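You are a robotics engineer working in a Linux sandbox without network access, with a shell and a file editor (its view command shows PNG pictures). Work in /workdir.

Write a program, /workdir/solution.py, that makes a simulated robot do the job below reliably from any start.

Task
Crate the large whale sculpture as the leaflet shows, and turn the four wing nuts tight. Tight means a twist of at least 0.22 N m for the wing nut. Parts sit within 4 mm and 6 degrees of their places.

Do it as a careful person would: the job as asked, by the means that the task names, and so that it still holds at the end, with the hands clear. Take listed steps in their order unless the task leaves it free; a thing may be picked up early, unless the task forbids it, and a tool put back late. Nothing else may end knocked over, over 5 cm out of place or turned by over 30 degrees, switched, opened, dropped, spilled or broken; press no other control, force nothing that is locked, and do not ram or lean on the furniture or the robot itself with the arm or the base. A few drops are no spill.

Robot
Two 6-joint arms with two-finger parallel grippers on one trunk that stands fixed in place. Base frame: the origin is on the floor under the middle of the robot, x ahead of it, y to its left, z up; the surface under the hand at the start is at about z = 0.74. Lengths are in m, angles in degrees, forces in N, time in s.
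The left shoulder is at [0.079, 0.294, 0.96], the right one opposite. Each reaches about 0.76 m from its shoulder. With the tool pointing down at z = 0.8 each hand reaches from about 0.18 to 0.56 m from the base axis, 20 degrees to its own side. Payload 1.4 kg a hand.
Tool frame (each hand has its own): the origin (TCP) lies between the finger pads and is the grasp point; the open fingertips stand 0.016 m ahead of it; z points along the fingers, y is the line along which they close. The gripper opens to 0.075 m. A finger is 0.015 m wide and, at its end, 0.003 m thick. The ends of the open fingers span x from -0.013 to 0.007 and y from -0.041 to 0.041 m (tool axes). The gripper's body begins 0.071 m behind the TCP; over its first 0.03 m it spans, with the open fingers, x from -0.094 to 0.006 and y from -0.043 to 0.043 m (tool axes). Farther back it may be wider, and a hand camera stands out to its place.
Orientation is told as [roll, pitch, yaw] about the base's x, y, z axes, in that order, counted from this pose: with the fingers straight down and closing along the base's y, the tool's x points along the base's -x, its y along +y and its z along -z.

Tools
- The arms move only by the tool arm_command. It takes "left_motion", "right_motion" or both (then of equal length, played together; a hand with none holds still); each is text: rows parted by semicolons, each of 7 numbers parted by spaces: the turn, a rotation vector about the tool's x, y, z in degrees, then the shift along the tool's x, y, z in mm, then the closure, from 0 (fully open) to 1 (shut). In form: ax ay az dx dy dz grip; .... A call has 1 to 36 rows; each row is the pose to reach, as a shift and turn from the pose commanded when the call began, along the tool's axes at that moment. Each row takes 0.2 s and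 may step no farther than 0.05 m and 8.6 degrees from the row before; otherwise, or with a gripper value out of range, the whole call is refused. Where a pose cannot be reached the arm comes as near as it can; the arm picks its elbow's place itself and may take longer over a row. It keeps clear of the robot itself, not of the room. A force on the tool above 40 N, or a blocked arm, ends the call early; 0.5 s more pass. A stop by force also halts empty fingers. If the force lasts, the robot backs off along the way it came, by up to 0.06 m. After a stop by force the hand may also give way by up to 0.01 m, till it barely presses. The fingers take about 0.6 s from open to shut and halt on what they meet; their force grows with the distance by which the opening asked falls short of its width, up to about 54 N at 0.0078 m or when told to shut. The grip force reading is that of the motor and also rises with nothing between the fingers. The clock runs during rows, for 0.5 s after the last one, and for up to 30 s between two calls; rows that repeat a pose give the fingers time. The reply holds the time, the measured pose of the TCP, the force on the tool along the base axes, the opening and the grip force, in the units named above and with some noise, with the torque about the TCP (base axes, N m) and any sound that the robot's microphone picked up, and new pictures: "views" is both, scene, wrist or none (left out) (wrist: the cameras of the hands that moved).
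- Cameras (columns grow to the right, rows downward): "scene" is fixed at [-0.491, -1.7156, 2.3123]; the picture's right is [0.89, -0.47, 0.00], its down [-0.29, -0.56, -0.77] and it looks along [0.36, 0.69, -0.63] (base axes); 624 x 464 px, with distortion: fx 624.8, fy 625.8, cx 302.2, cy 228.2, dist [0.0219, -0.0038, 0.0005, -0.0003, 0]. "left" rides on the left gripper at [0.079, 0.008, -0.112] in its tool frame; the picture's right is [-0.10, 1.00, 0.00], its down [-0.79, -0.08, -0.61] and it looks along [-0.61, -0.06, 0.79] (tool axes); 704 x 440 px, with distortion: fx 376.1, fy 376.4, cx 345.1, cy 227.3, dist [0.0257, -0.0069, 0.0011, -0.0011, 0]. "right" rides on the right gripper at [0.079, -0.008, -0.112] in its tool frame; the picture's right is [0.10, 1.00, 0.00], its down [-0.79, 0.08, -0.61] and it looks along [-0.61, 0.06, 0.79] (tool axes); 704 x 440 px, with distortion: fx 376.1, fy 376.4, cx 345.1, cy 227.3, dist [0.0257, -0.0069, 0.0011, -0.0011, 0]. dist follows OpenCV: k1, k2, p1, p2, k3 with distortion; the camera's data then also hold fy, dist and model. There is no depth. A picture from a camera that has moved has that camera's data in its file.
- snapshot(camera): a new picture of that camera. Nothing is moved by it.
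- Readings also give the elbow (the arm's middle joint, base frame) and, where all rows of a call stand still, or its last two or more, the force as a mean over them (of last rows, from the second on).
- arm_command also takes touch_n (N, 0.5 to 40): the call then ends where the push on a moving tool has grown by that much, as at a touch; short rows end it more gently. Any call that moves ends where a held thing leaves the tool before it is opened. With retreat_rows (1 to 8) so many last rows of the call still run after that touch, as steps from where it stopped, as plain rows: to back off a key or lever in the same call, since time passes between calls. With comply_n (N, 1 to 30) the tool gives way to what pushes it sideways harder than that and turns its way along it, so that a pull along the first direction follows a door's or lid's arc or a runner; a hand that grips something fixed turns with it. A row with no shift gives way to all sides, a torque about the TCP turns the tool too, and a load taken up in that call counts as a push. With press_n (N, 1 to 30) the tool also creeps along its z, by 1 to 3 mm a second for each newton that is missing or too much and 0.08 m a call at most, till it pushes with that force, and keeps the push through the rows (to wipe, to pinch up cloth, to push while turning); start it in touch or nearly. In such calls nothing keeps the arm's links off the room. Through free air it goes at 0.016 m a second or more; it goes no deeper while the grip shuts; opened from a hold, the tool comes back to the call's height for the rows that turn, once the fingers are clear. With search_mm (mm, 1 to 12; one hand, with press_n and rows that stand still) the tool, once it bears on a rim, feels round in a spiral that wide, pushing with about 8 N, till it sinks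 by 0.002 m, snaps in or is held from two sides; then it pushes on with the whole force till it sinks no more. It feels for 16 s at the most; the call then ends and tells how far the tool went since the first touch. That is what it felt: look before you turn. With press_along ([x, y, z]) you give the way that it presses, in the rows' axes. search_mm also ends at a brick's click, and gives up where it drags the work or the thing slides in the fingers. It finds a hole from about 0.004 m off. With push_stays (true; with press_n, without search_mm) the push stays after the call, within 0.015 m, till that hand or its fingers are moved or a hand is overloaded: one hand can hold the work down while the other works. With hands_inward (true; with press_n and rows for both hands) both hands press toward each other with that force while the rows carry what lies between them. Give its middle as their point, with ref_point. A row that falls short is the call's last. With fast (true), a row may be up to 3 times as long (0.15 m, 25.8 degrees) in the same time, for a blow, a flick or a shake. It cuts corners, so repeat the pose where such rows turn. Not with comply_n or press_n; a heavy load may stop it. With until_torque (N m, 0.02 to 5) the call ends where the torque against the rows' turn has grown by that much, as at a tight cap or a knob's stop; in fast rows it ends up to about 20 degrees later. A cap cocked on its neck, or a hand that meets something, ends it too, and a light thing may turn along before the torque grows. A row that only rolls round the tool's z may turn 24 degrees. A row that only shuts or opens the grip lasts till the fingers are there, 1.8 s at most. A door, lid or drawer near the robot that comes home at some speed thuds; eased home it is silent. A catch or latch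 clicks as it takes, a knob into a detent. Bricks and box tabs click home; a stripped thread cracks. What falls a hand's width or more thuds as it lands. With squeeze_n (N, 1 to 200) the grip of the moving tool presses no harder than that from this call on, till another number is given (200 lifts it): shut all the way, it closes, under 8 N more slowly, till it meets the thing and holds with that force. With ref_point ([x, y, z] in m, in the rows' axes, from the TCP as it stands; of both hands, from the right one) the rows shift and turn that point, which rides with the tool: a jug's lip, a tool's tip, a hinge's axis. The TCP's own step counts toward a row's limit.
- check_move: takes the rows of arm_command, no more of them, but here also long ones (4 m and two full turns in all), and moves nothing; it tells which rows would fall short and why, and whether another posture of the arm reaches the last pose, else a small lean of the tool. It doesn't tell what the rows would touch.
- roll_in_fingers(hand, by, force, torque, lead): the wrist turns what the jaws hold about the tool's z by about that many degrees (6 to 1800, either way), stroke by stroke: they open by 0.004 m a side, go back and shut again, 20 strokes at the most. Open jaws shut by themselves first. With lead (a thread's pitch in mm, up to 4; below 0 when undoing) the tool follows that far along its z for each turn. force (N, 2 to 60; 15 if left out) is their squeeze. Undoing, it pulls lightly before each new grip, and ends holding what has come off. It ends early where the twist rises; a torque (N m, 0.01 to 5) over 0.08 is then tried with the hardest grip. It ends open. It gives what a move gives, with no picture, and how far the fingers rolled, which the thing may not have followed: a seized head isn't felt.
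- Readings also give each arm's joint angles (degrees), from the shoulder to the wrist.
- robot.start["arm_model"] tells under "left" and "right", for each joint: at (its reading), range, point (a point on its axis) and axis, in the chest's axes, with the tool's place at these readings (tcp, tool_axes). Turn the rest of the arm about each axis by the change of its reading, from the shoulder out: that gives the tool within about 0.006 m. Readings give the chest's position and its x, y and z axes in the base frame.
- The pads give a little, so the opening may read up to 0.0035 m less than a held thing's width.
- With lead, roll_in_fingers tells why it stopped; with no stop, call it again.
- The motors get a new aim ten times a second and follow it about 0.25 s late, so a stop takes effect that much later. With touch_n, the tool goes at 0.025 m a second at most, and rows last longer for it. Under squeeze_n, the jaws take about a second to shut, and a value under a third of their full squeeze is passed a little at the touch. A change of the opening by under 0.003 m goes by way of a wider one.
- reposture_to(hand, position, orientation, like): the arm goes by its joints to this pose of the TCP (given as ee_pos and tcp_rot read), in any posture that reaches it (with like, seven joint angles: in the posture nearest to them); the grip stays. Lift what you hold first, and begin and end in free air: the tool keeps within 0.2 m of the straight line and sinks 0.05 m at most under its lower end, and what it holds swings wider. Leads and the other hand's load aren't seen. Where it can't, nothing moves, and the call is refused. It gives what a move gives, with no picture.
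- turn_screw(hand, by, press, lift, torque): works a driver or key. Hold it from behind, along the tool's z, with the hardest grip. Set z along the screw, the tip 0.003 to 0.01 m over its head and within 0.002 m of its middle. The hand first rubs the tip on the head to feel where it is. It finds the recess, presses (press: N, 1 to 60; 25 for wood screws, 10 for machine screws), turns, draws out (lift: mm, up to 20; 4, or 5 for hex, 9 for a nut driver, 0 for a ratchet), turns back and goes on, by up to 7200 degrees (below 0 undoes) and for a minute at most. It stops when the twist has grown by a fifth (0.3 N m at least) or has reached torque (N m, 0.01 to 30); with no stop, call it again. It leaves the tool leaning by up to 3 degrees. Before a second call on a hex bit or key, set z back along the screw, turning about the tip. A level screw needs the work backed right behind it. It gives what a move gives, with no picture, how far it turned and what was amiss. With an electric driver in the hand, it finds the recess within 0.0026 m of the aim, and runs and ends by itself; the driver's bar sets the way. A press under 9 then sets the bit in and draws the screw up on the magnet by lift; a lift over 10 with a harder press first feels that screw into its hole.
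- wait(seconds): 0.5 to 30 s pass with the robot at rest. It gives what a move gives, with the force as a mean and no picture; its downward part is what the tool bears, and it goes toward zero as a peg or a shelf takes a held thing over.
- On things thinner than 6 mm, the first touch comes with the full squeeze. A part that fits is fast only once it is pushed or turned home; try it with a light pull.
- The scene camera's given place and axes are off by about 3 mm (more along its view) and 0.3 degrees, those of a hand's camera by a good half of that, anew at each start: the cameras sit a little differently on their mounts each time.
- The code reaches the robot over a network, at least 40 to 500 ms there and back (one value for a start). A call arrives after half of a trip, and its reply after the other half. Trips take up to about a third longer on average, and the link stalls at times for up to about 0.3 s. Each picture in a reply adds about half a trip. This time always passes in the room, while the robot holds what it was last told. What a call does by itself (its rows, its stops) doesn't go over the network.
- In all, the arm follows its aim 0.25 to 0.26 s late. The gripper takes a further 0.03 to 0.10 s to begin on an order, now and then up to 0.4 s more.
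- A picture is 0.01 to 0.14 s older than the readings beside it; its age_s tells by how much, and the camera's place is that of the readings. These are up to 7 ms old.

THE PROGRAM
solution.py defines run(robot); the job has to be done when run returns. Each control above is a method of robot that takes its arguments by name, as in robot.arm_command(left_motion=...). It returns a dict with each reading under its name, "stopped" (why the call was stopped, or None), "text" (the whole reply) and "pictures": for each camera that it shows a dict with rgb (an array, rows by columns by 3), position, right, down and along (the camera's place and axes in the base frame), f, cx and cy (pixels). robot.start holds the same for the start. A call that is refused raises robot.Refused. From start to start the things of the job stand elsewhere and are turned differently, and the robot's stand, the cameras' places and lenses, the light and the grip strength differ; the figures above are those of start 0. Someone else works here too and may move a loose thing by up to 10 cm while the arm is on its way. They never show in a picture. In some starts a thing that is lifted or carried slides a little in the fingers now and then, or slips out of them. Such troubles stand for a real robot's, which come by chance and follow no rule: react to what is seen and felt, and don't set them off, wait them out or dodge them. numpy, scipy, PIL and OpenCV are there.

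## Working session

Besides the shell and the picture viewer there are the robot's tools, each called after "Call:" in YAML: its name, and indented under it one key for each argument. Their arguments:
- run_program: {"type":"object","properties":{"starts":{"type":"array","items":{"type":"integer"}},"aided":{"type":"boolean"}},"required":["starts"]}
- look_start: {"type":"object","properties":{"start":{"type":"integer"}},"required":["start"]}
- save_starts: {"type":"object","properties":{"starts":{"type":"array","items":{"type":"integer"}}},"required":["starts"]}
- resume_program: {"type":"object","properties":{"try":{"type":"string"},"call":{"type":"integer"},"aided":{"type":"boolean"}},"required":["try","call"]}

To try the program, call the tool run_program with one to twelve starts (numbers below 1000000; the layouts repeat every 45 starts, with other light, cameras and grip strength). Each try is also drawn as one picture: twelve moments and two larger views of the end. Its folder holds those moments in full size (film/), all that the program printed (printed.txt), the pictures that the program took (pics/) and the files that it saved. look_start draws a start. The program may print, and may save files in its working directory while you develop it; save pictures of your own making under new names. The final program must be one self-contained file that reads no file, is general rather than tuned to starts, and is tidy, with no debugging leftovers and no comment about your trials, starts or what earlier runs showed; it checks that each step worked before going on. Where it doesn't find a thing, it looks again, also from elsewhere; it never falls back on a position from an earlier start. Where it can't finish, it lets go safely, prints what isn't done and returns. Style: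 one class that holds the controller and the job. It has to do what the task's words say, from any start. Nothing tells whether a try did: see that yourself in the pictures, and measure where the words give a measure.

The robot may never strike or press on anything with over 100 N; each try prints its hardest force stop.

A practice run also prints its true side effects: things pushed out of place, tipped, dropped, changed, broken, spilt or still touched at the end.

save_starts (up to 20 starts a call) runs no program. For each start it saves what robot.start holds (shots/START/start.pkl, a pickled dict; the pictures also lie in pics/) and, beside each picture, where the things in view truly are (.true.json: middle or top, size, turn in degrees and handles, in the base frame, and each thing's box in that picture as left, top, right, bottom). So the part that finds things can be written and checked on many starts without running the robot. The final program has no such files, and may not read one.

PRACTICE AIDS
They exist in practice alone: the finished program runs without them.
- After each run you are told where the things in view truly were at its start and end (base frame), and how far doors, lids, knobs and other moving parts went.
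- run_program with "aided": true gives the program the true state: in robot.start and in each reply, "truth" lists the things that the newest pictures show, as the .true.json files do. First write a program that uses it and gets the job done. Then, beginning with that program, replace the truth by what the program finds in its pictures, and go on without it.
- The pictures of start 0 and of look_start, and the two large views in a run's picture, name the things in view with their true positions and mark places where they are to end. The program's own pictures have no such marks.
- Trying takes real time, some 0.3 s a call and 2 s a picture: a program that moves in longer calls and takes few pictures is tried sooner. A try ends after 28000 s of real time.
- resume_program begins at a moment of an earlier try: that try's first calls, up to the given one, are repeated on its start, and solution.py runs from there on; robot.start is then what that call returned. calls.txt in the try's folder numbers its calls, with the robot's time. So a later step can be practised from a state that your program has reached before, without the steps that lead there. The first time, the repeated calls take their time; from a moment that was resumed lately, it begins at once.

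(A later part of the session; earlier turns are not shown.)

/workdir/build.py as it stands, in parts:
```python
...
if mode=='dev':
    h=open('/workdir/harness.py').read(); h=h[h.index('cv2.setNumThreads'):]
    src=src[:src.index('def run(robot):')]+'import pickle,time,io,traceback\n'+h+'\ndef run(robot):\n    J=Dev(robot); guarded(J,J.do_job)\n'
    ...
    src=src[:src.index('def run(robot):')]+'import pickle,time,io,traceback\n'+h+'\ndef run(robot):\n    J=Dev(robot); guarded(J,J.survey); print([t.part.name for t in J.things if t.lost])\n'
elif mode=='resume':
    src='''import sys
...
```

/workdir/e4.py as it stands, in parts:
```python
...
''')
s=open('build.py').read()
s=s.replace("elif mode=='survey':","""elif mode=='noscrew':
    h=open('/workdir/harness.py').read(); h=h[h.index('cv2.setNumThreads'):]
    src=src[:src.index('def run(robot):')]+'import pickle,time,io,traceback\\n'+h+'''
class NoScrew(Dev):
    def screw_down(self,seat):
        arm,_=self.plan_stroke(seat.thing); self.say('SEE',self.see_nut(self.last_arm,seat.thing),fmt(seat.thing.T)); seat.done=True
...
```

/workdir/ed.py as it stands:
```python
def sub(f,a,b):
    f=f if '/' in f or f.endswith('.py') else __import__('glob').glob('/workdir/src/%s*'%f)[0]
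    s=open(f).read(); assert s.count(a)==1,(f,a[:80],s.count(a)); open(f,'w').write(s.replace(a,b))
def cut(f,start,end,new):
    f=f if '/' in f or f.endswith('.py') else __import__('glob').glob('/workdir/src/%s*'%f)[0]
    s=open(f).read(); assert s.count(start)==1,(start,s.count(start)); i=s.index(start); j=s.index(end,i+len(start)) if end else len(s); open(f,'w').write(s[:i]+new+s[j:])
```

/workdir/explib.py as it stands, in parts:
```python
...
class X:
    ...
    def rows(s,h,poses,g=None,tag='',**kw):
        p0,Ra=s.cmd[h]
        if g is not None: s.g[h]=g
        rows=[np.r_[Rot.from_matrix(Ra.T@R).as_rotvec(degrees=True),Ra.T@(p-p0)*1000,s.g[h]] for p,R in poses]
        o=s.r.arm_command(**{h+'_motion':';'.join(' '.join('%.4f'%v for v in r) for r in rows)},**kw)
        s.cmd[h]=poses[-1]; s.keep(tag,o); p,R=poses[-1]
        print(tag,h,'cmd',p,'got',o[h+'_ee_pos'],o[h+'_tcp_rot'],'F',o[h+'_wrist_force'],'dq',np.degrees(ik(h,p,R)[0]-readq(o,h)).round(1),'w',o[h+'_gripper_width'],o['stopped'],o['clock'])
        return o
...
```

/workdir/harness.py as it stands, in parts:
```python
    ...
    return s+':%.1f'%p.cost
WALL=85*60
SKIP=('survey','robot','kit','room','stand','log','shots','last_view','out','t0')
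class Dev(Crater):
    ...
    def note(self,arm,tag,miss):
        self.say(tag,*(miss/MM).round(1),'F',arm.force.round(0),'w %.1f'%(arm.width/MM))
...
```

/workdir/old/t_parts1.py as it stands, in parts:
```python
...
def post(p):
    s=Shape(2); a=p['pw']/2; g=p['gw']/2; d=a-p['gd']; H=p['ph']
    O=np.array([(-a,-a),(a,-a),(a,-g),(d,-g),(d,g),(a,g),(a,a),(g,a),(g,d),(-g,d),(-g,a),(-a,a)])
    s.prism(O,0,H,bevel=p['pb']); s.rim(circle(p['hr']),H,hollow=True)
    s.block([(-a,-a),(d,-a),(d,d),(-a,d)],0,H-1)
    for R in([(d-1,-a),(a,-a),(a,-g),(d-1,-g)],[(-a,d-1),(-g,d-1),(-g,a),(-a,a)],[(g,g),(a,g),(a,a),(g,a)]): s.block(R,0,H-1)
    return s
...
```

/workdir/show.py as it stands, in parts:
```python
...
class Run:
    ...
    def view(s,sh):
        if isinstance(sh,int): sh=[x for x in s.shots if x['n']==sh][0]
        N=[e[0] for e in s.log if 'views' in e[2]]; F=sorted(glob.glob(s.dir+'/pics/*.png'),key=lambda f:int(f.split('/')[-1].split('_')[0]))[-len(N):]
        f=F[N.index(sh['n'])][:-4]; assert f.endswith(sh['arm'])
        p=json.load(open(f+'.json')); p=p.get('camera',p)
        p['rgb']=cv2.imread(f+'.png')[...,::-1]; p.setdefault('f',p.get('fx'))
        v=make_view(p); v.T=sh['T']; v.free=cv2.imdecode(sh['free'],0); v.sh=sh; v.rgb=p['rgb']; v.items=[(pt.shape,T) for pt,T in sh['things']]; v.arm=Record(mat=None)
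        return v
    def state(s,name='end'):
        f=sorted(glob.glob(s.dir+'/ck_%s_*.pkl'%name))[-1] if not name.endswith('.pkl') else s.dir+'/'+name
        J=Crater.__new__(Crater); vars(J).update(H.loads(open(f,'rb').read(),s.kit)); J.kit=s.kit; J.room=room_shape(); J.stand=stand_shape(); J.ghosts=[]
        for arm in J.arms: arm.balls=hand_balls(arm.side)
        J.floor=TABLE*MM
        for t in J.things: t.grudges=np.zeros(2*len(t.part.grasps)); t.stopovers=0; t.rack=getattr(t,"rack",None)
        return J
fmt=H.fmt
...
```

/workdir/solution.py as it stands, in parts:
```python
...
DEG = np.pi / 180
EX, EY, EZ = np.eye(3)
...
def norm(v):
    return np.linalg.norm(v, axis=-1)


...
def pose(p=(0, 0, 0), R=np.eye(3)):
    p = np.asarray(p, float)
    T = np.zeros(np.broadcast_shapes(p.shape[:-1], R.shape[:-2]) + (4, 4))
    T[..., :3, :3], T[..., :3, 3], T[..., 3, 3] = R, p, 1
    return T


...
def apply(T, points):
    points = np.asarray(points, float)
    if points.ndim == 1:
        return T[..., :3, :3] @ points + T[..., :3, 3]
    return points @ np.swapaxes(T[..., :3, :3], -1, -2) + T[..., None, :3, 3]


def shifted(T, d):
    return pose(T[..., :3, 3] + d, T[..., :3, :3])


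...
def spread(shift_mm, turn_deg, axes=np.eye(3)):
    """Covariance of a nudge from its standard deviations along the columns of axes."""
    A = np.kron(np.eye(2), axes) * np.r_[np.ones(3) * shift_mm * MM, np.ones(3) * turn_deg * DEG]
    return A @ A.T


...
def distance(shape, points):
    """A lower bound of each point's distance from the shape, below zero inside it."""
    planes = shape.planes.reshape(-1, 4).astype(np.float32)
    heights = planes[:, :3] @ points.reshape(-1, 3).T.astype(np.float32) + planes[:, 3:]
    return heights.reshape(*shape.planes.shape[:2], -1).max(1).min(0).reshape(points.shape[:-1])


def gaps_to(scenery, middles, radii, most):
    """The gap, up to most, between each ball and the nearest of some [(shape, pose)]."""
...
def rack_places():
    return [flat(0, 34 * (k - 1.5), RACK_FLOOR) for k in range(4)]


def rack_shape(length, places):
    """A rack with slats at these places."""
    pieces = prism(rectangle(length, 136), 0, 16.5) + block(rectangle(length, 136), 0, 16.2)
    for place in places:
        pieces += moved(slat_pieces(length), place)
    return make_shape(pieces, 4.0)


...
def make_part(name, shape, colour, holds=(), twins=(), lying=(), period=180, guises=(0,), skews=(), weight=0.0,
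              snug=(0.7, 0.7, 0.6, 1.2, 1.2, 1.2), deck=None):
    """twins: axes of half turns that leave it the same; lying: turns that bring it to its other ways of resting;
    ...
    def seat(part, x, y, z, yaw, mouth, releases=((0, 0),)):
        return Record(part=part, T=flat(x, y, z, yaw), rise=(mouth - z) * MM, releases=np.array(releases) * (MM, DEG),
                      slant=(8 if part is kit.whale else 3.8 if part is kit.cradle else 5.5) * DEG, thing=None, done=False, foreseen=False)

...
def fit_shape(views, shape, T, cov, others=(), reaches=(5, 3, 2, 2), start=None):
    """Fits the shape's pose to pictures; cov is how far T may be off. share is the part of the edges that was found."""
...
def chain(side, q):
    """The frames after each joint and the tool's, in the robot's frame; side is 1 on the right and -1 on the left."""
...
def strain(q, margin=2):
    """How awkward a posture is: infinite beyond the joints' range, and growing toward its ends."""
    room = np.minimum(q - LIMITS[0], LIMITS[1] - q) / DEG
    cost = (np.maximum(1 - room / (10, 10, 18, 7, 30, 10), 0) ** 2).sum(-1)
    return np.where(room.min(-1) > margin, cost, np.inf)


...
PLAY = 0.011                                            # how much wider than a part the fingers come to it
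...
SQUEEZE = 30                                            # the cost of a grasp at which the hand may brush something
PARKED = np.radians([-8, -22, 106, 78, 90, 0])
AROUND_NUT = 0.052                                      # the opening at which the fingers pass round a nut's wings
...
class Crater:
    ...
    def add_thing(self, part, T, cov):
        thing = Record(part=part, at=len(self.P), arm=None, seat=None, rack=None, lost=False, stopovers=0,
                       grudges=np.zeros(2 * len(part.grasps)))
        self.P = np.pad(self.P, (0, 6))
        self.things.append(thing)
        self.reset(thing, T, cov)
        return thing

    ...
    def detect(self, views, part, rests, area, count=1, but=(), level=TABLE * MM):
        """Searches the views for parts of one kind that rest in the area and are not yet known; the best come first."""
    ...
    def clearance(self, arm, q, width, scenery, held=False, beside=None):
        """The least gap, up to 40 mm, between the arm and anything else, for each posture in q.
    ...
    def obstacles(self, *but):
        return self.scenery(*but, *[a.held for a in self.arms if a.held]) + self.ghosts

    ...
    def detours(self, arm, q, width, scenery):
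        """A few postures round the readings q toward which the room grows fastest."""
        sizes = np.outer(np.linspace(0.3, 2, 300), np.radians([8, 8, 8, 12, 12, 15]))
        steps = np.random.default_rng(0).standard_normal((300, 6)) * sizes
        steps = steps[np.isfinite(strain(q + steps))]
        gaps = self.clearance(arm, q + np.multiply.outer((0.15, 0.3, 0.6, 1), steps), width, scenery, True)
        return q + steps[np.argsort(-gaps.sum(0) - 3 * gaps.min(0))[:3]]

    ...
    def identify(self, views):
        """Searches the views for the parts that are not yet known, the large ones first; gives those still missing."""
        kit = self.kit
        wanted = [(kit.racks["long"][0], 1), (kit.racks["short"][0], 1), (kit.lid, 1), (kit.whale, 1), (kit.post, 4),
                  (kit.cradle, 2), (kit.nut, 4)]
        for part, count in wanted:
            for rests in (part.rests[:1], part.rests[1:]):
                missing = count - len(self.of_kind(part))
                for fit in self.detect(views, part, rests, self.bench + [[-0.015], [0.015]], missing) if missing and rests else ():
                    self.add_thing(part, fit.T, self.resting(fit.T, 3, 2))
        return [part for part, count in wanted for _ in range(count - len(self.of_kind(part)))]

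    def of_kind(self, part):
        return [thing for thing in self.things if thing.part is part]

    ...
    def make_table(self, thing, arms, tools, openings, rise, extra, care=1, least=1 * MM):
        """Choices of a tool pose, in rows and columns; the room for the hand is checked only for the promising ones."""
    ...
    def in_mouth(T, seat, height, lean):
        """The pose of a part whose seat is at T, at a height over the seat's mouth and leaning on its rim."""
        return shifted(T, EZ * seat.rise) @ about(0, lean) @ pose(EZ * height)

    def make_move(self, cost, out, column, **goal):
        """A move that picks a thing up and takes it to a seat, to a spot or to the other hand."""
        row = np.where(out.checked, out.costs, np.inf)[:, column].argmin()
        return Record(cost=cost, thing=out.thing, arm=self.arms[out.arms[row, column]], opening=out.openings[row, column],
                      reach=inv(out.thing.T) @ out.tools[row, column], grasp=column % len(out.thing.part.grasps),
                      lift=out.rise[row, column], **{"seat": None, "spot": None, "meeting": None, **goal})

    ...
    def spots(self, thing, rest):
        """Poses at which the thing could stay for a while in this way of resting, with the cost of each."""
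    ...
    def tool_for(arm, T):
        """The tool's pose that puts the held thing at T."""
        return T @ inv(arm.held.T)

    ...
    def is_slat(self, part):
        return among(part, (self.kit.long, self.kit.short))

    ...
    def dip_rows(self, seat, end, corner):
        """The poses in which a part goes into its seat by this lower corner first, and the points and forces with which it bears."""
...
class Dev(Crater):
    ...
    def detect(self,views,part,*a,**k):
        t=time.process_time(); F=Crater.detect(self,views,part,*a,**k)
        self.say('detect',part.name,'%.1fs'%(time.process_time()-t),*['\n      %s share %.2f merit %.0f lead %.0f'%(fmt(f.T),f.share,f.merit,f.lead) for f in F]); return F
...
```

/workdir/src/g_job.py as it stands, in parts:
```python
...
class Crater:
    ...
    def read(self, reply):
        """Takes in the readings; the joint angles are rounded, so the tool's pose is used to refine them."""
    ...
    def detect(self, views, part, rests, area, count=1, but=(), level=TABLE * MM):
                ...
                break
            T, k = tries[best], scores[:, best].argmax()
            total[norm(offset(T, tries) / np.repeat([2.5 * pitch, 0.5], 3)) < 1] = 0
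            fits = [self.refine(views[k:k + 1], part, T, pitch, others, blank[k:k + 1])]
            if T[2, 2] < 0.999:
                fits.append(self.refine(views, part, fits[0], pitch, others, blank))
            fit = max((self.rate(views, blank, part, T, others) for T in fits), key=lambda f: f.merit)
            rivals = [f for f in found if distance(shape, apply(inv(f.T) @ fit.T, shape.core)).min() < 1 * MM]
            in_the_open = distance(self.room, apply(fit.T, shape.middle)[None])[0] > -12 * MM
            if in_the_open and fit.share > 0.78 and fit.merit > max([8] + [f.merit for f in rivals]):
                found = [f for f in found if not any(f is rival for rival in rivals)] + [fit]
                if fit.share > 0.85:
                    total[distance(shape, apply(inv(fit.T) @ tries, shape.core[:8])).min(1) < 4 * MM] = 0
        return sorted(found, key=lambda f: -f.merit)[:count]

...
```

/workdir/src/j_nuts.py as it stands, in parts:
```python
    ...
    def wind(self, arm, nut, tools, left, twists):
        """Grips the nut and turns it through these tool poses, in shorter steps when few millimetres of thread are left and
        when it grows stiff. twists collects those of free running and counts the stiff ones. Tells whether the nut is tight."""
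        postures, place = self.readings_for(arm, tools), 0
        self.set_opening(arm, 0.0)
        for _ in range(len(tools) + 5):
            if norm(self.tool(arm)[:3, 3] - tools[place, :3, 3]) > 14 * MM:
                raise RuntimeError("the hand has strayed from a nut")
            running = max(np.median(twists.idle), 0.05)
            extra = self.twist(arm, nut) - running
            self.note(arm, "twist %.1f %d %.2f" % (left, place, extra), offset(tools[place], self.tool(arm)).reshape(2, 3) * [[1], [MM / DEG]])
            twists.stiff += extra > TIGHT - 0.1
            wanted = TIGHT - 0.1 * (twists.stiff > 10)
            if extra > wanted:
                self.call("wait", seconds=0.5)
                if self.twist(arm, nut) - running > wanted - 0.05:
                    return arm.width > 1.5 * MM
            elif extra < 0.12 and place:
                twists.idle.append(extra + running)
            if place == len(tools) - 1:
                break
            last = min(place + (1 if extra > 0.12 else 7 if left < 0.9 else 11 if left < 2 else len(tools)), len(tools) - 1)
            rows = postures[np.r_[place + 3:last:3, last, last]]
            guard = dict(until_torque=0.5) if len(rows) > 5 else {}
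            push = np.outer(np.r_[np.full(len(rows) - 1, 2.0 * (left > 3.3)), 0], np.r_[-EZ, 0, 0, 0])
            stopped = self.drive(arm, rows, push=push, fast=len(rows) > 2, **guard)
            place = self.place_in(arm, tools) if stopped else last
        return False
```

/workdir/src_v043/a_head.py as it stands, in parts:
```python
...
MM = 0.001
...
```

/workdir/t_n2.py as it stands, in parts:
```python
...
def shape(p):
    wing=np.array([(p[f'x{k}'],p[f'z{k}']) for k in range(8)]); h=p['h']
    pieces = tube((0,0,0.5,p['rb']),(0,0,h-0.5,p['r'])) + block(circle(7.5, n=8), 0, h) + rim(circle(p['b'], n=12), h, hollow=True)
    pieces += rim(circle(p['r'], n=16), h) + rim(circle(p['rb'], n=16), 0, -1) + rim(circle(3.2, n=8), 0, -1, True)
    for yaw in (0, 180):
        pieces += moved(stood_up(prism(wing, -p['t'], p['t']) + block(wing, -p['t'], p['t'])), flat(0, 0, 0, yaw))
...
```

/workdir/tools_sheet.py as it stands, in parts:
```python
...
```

View /workdir/tmp/a.png

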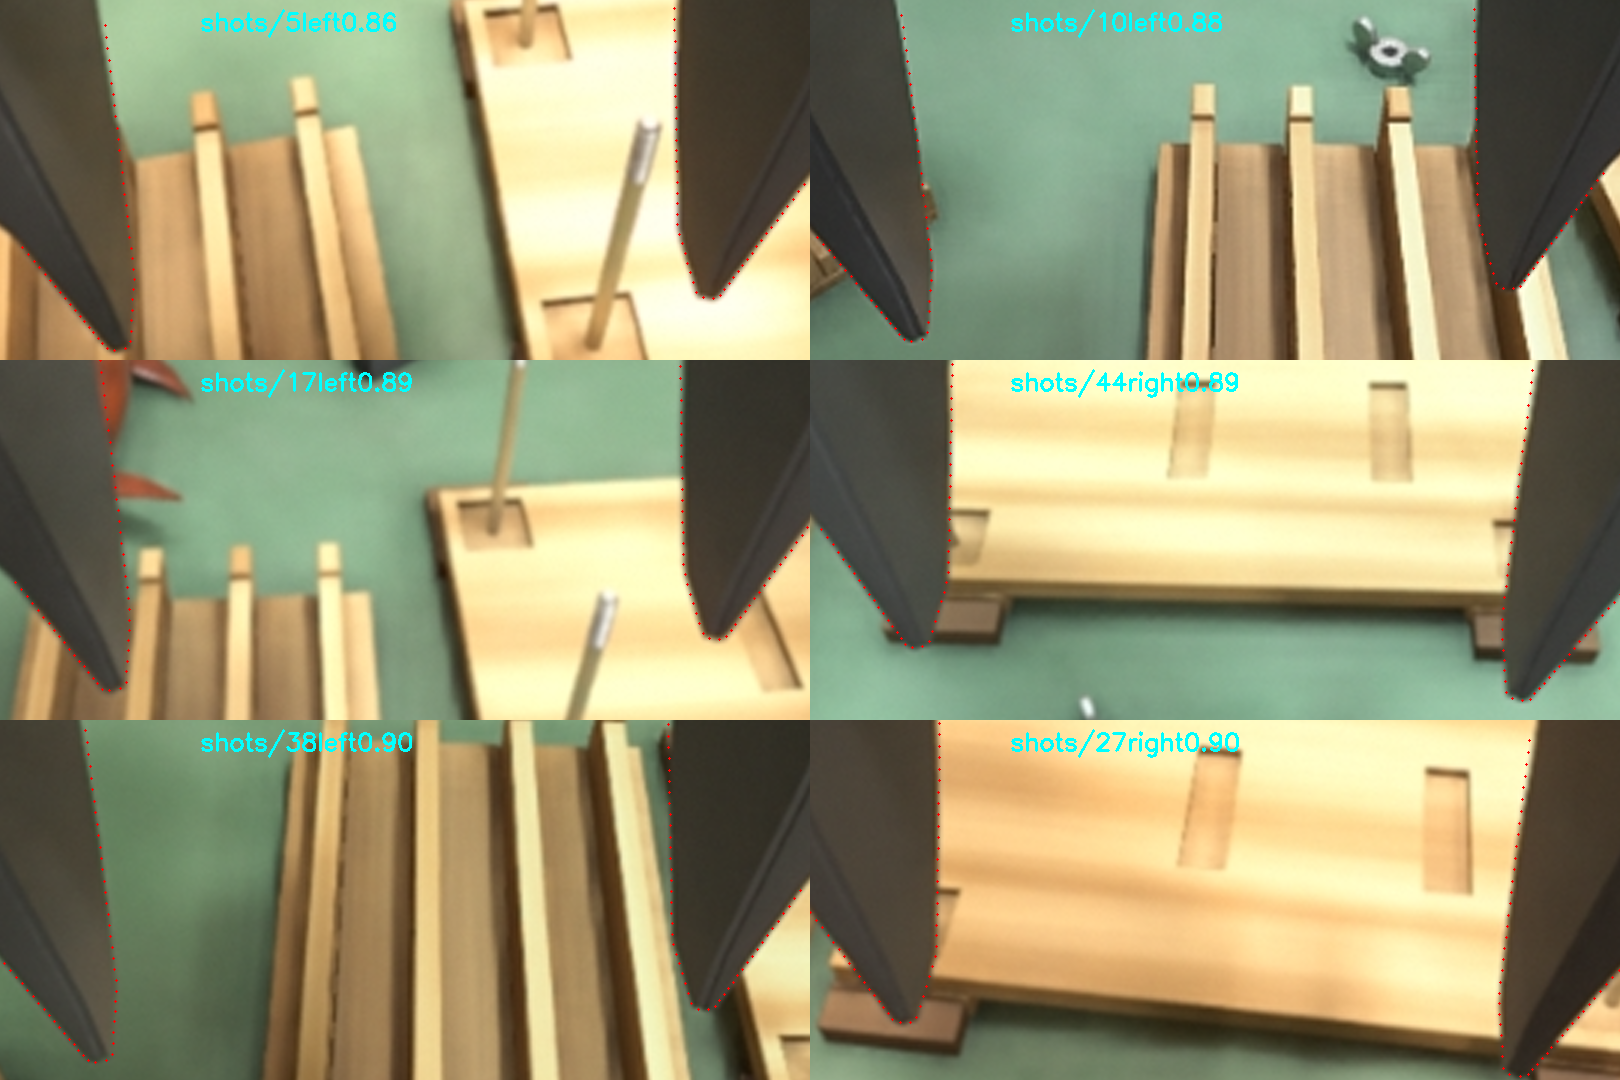

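```bash
cd /workdir; python - <<'E'
from ed import *
sub('j_','> 14 * MM:\n                raise RuntimeError("the hand has strayed','> 18 * MM:\n                raise RuntimeError("the hand has strayed')
sub('build.py',"elif mode=='resume':","""elif mode=='final':
    import re
    src=src.replace('''    def note(self, *arguments):
        pass

''','')
    src=re.sub(r'^ *self\\.note\\(.*\\n','',src,flags=re.M)
elif mode=='resume':""")
sub('harness.py','WALL=85*60','WALL=78*60')
E
nproc; python build.py final; grep -n "note(" solution.py; awk 'length>132{print FILENAME":"FNR": "length}' solution.py; python -m pyflakes solution.py; cat src/a_head.py; sed -n 1,12p src/e_view.py
```

```text
2
solution.py:463: 134
solution.py:484: 139
solution.py:1041: 133
solution.py:1286: 134
solution.py:1290: 134
solution.py:1455: 133
solution.py:1705: 135
solution.py:1749: 133
solution.py:1820: 134
solution.py:2244: 133
solution.py:2342: 146
solution.py:2343: 133
solution.py:2491: 137
solution.py:2510: 134
"""Crates the large whale sculpture: cradles, whale, posts, two rounds of slats, lid and four wing nuts.

All poses are 4 x 4 matrices in the crate's frame, whose origin is the middle of the base's top face. The arms' readings
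are some degrees off, so one Kalman filter estimates their errors together with the poses of the things, from the edges
of each thing's model fitted to the hand cameras' pictures.
"""
from contextlib import contextmanager, suppress
from types import SimpleNamespace as Record

import cv2
import numpy as np
from scipy.optimize import linear_sum_assignment
from scipy.spatial import ConvexHull
from scipy.spatial.distance import cdist
from scipy.spatial.transform import Rotation

MM = 0.001
DEG = np.pi / 180
EX, EY, EZ = np.eye(3)
CUBE = np.array([(x, y, z) for x in (-1, 1) for y in (-1, 1) for z in (-1, 1)])


# ---------------------------------------------------------------- pictures and the fitting of shapes to them

SWELL = 0.25 * MM           # how far a thing's rounded edges may seem to lie inside or outside its model


def make_view(picture):
    """A picture with its lens; T is to hold the camera's pose and free is 0 where the robot is in the way."""
    rgb = np.ascontiguousarray(picture["rgb"])
    free = np.zeros(rgb.shape[:2], np.uint8)
    free[3:-3, 3:-3] = 1
python3.13: No module named pyflakes
```

```bash
cd /workdir; (time python mock.py "[4,'041_start170','043_start169']" 2>&1 | tail -20) 2>&1
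```

```text
4 OK 39s 698 lo:r54/54 HIT-2arm@pick.travel
041_start170 OK 36s 728 lo:r36/36v75L tamp-r
043_start169 OK 32s 740 lo:l0><78,65/66v78L tamp-r

real	1m47.311s
user	1m41.089s
sys	0m6.153s
```

```bash
cd /workdir; awk 'length>130{print FILENAME":"FNR": "$0}' src/*.py | grep -v "self.note(" ; grep -n "HIT" mock.py | cut -c1-220
```

```text
src/d_parts.py:186:         kit.racks[name] = [make_part(name + " rack", rack_shape(length, places), "wood", deck=16.5) for places in (rack_places(), ())]
src/d_parts.py:207:                       slant=(8 if part is kit.whale else 3.8 if part is kit.cradle else 5.5) * DEG, thing=None, done=False, foreseen=False)
src/g_job.py:177:         fit = max((fit_shape([view], shape, pose(), doubt, (), (4, 3, 2, 2), start, 0.0) for start in starts), key=lambda f: f.share)
src/g_job.py:422:         gaps = np.minimum(gaps, gaps_to([(self.stand, pose())], apply(chain(arm.side, q)[6], local), sizes + 8 * MM, 40 * MM).min(-1))
src/g_job.py:426:         apart = cdist(others[:, its].reshape(-1, 3), middles[..., mine, :].reshape(-1, 3)) - np.tile(sizes[its], len(others))[:, None]
src/g_job.py:591:             firsts = firsts[:1 + (len(firsts[1]) > 1)] + [[end, q] for q in (self.detours(arm, end, width, scenery) if wide else ())]
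src/g_job.py:643:         """Tells whether a free motion has ended near its goal; if it has not, the arm takes up its aim anew and tries once more."""
src/g_job.py:808:                 for fit in self.detect(views, part, rests, self.bench + [[-0.015], [0.015]], missing) if missing and rests else ():
src/h_plan.py:27:         return np.select([gaps > 1 * MM, gaps > least], [2 * np.maximum(1 - gaps / (8 * MM), 0) ** 2, SQUEEZE + 4 - gaps / MM], np.inf)
src/h_plan.py:71:         for skew in [skew for skew in part.skews if norm((thing.T[:3, :3] @ skew)[:2]) < (44 if part is self.kit.nut else 31) * DEG]:
src/h_plan.py:142:         """The first of two moves to the seats of ways: the thing is picked up by one of the columns firsts and stood on the bench."""
src/h_plan.py:153:             tables.append(self.make_table(thing, arms[:, None], spots @ part.grasps[grasps, None], part.widths[grasps, None] + PLAY,
src/h_plan.py:161:         return self.make_move(cost + (9 if self.is_slat(part) else 3) + 3 * thing.stopovers, out, firsts[rows[0]], spot=spots[spot])
src/h_plan.py:177:         """A move that takes a thing, turned as it comes up, to where it is easy to reach, and out of the way of the point shun."""
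src/h_plan.py:198:         costs = own[:, None] + self.make_table(out.thing, arms[:, None], meetings @ part.grasps[grasps, None], 0.0, 0.0, 0.0).costs
src/i_carry.py:256:         """The poses in which a part goes into its seat by this lower corner first, and the points and forces with which it bears."""
src/i_carry.py:361:         above = shifted(self.dip_rows(seat, end, corners[0])[0][0], EZ * 6 * MM) if corners else shifted(seat.T @ way, EZ * (seat.rise + 12 * MM))
src/i_carry.py:362:         hover, low = self.tool_for(arm, above), self.tool_for(arm, self.in_mouth(seat.T, seat, end.drop - seat.rise, end.lean) @ way)
src/i_carry.py:440:         return self.is_slat(thing.part) and not thing.lost and not thing.seat and norm(astray) < 6 * MM and abs(thing.T[2, 1]) < 0.2
src/j_nuts.py:8:         usable = np.isfinite(strain(postures).sum(0)) & (self.clearance(arm, postures[0], nut.width + PLAY, self.obstacles()) > 1.5 * MM)
src/j_nuts.py:27:                     usable[usable] = self.clearance(arm, postures[1, usable], AROUND_NUT, self.obstacles(nut), beside=PARKED) > 2 * MM
28:            if not(kind=='arm' and gap>-15 and 'hand_over' in s.caller()) and not('is_caught' in s.caller() and gap>-3): s.out.append('HIT%.0f%s@%s'%(gap,kind,s.caller()))
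```

```bash
cd /workdir; mkdir -p /tmp/old && cp mock.py dev.py harness.py show.py /tmp/old/ 2>/dev/null; mv src src_new; cp -r src_v043 src; python mock.py "[4]" 2>&1 | tail -3; rm -r src; mv src_new src
```

```text
4 OK 39s 673 lo:r54/54 HIT-2arm@pick.travel
```

```bash
cd /workdir; cat > e2.py <<'E'
from ed import *
sub('d_','''        kit.racks[name] = [make_part(name + " rack", rack_shape(length, places), "wood", deck=16.5) for places in (rack_places(), ())]
''','''        kit.racks[name] = [make_part(name + " rack", rack_shape(length, places), "wood", deck=16.5)
                           for places in (rack_places(), ())]
''')
sub('d_','''else 5.5) * DEG, thing=None, done=False, foreseen=False)
''','''else 5.5) * DEG,
                      thing=None, done=False, foreseen=False)
''')
sub('g_','''        fit = max((fit_shape([view], shape, pose(), doubt, (), (4, 3, 2, 2), start, 0.0) for start in starts), key=lambda f: f.share)
''','''        fits = [fit_shape([view], shape, pose(), doubt, (), (4, 3, 2, 2), start, swell=0.0) for start in starts]
        fit = max(fits, key=lambda f: f.share)
''')
sub('g_','''        gaps = np.minimum(gaps, gaps_to([(self.stand, pose())], apply(chain(arm.side, q)[6], local), sizes + 8 * MM, 40 * MM).min(-1))
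''','''        as_read = apply(chain(arm.side, q)[6], local)
        gaps = np.minimum(gaps, gaps_to([(self.stand, pose())], as_read, sizes + 8 * MM, 40 * MM).min(-1))
''')
sub('g_','''        apart = cdist(others[:, its].reshape(-1, 3), middles[..., mine, :].reshape(-1, 3)) - np.tile(sizes[its], len(others))[:, None]
''','''        apart = cdist(others[:, its].reshape(-1, 3), middles[..., mine, :].reshape(-1, 3))
        apart -= np.tile(sizes[its], len(others))[:, None]
''')
sub('g_','''            firsts = firsts[:1 + (len(firsts[1]) > 1)] + [[end, q] for q in (self.detours(arm, end, width, scenery) if wide else ())]
''','''            firsts = firsts[:1 + (len(firsts[1]) > 1)]
            if wide:
                firsts += [[end, q] for q in self.detours(arm, end, width, scenery)]
''')
sub('g_','''has ended near its goal; if it has not, the arm takes up its aim anew and tries once more."""''','''has ended near its goal; if not, the arm takes up its aim anew and tries once more."""''')
sub('g_','''                missing = count - len(self.of_kind(part))
                for fit in self.detect(views, part, rests, self.bench + [[-0.015], [0.015]], missing) if missing and rests else ():
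''','''                missing, area = count - len(self.of_kind(part)), self.bench + [[-0.015], [0.015]]
                for fit in self.detect(views, part, rests, area, missing) if missing and rests else ():
''')
sub('h_','''        return np.select([gaps > 1 * MM, gaps > least], [2 * np.maximum(1 - gaps / (8 * MM), 0) ** 2, SQUEEZE + 4 - gaps / MM], np.inf)
''','''        costs = [2 * np.maximum(1 - gaps / (8 * MM), 0) ** 2, SQUEEZE + 4 - gaps / MM]
        return np.select([gaps > 1 * MM, gaps > least], costs, np.inf)
''')
sub('h_','''        for skew in [skew for skew in part.skews if norm((thing.T[:3, :3] @ skew)[:2]) < (44 if part is self.kit.nut else 31) * DEG]:
''','''        most_tipped = (44 if part is self.kit.nut else 31) * DEG
        for skew in [skew for skew in part.skews if norm((thing.T[:3, :3] @ skew)[:2]) < most_tipped]:
''')
sub('h_','''"""The first of two moves to the seats of ways: the thing is picked up by one of the columns firsts and stood on the bench."""''',
'''"""The first of two moves to the seats of ways: the thing is picked up by one of the columns firsts and put down."""''')
sub('h_','''            tables.append(self.make_table(thing, arms[:, None], spots @ part.grasps[grasps, None], part.widths[grasps, None] + PLAY,
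                                          20 * MM, (costs + 0.5 * part.costs[grasps])[:, None]))
''','''            tools, openings = spots @ part.grasps[grasps, None], part.widths[grasps, None] + PLAY
            costs = costs + 0.5 * part.costs[grasps]
            tables.append(self.make_table(thing, arms[:, None], tools, openings, 20 * MM, costs[:, None]))
''')
sub('h_','''        return self.make_move(cost + (9 if self.is_slat(part) else 3) + 3 * thing.stopovers, out, firsts[rows[0]], spot=spots[spot])
''','''        cost += (9 if self.is_slat(part) else 3) + 3 * thing.stopovers
        return self.make_move(cost, out, firsts[rows[0]], spot=spots[spot])
''')
sub('h_','''to where it is easy to reach, and out of the way of the point shun."""''','''to where it is easy to reach and far from the point shun."""''')
sub('h_','''        costs = own[:, None] + self.make_table(out.thing, arms[:, None], meetings @ part.grasps[grasps, None], 0.0, 0.0, 0.0).costs
''','''        tools = meetings @ part.grasps[grasps, None]
        costs = own[:, None] + self.make_table(out.thing, arms[:, None], tools, 0.0, 0.0, 0.0).costs
''')
sub('i_','''by this lower corner first, and the points and forces with which it bears."""''','''by this lower corner first, and where and how hard it bears."""''')
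sub('i_','''        above = shifted(self.dip_rows(seat, end, corners[0])[0][0], EZ * 6 * MM) if corners else shifted(seat.T @ way, EZ * (seat.rise + 12 * MM))
        hover, low = self.tool_for(arm, above), self.tool_for(arm, self.in_mouth(seat.T, seat, end.drop - seat.rise, end.lean) @ way)
''','''        entry = self.dip_rows(seat, end, corners[0])[0][0] if corners else shifted(seat.T @ way, EZ * (seat.rise + 6 * MM))
        hover = self.tool_for(arm, shifted(entry, EZ * 6 * MM))
        low = self.tool_for(arm, self.in_mouth(seat.T, seat, end.drop - seat.rise, end.lean) @ way)
''')
sub('i_','''        return self.is_slat(thing.part) and not thing.lost and not thing.seat and norm(astray) < 6 * MM and abs(thing.T[2, 1]) < 0.2
''','''        in_grooves = norm(astray) < 6 * MM and abs(thing.T[2, 1]) < 0.2
        return self.is_slat(thing.part) and in_grooves and not thing.lost and not thing.seat
''')
sub('j_','''        usable = np.isfinite(strain(postures).sum(0)) & (self.clearance(arm, postures[0], nut.width + PLAY, self.obstacles()) > 1.5 * MM)
''','''        gaps = self.clearance(arm, postures[0], nut.width + PLAY, self.obstacles())
        usable = np.isfinite(strain(postures).sum(0)) & (gaps > 1.5 * MM)
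''')
sub('j_','''                    usable[usable] = self.clearance(arm, postures[1, usable], AROUND_NUT, self.obstacles(nut), beside=PARKED) > 2 * MM
''','''                    gaps = self.clearance(arm, postures[1, usable], AROUND_NUT, self.obstacles(nut), beside=PARKED)
                    usable[usable] = gaps > 2 * MM
''')
E
python e2.py; python build.py final; awk 'length>130' solution.py | wc -l; python mock.py "[4]" 2>&1 | tail -3
cat > q.py <<'E'
from show import *
# the changed detection and review on recorded pictures
R=Run('043_start173'); J=R.state('survey')
V=[R.view(s) for s in R.shots if 8<=s['n']<=26]
J.things=[t for t in J.things if t.part is not J.kit.post]
for rests in (J.kit.post.rests[:1],J.kit.post.rests[1:]):
    F=J.detect(V,J.kit.post,rests,J.bench+[[-.015],[.015]],4 if len(rests)==1 else 1)
    print([(fmt(f.T),round(f.share,2)) for f in F])
    for f in F: J.add_thing(J.kit.post,f.T,spread(1,1))
import glob
m=[]
for d in glob.glob('runs/04[013]_*'):
    S=Run(d[5:]).state('survey')
    m+=[(round(float(distance(S.room,apply(t.T,t.part.shape.middle)[None])[0]/MM)),t.part.name,d[5:]) for t in S.things if not t.lost]
print(sorted(m)[:6])
E
python q.py
```

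```text
0
4 OK 41s 698 lo:r54/54 HIT-2arm@pick.travel
[('(-105.1 -223.1 -25.7|0.2 -0.0 94.9)', np.float64(0.96)), ('(205.8 -78.9 -26.8|0.1 0.0 -133.8)', np.float64(0.89)), ('(166.4 29.8 -26.8|-0.1 0.1 61.3)', np.float64(0.85))]
[('(295.4 -138.2 -18.8|-84.6 -21.3 3.2)', np.float64(0.78))]
[(-12, 'post', '043_start173'), (12, 'cradle', '043_start137'), (40, 'cradle', '040_start117'), (40, 'cradle', '043_start162'), (41, 'cradle', '040_start116'), (43, 'post', '041_start127')]
```

```bash
cd /workdir; python - <<'E'
from ed import *
s=open('src/g_job.py').read()
if '[None])[0] > -12 * MM' in s: sub('g_','[None])[0] > -12 * MM','[None])[0] > -4 * MM')
E
grep -n "in_the_open =" src/g_job.py; rm -rf src_v044; cp -r src src_v044; python build.py dev; python -c "import ast;ast.parse(open('solution.py').read())"
```

```text
317:            in_the_open = distance(self.room, apply(fit.T, shape.middle)[None])[0] > -4 * MM
```

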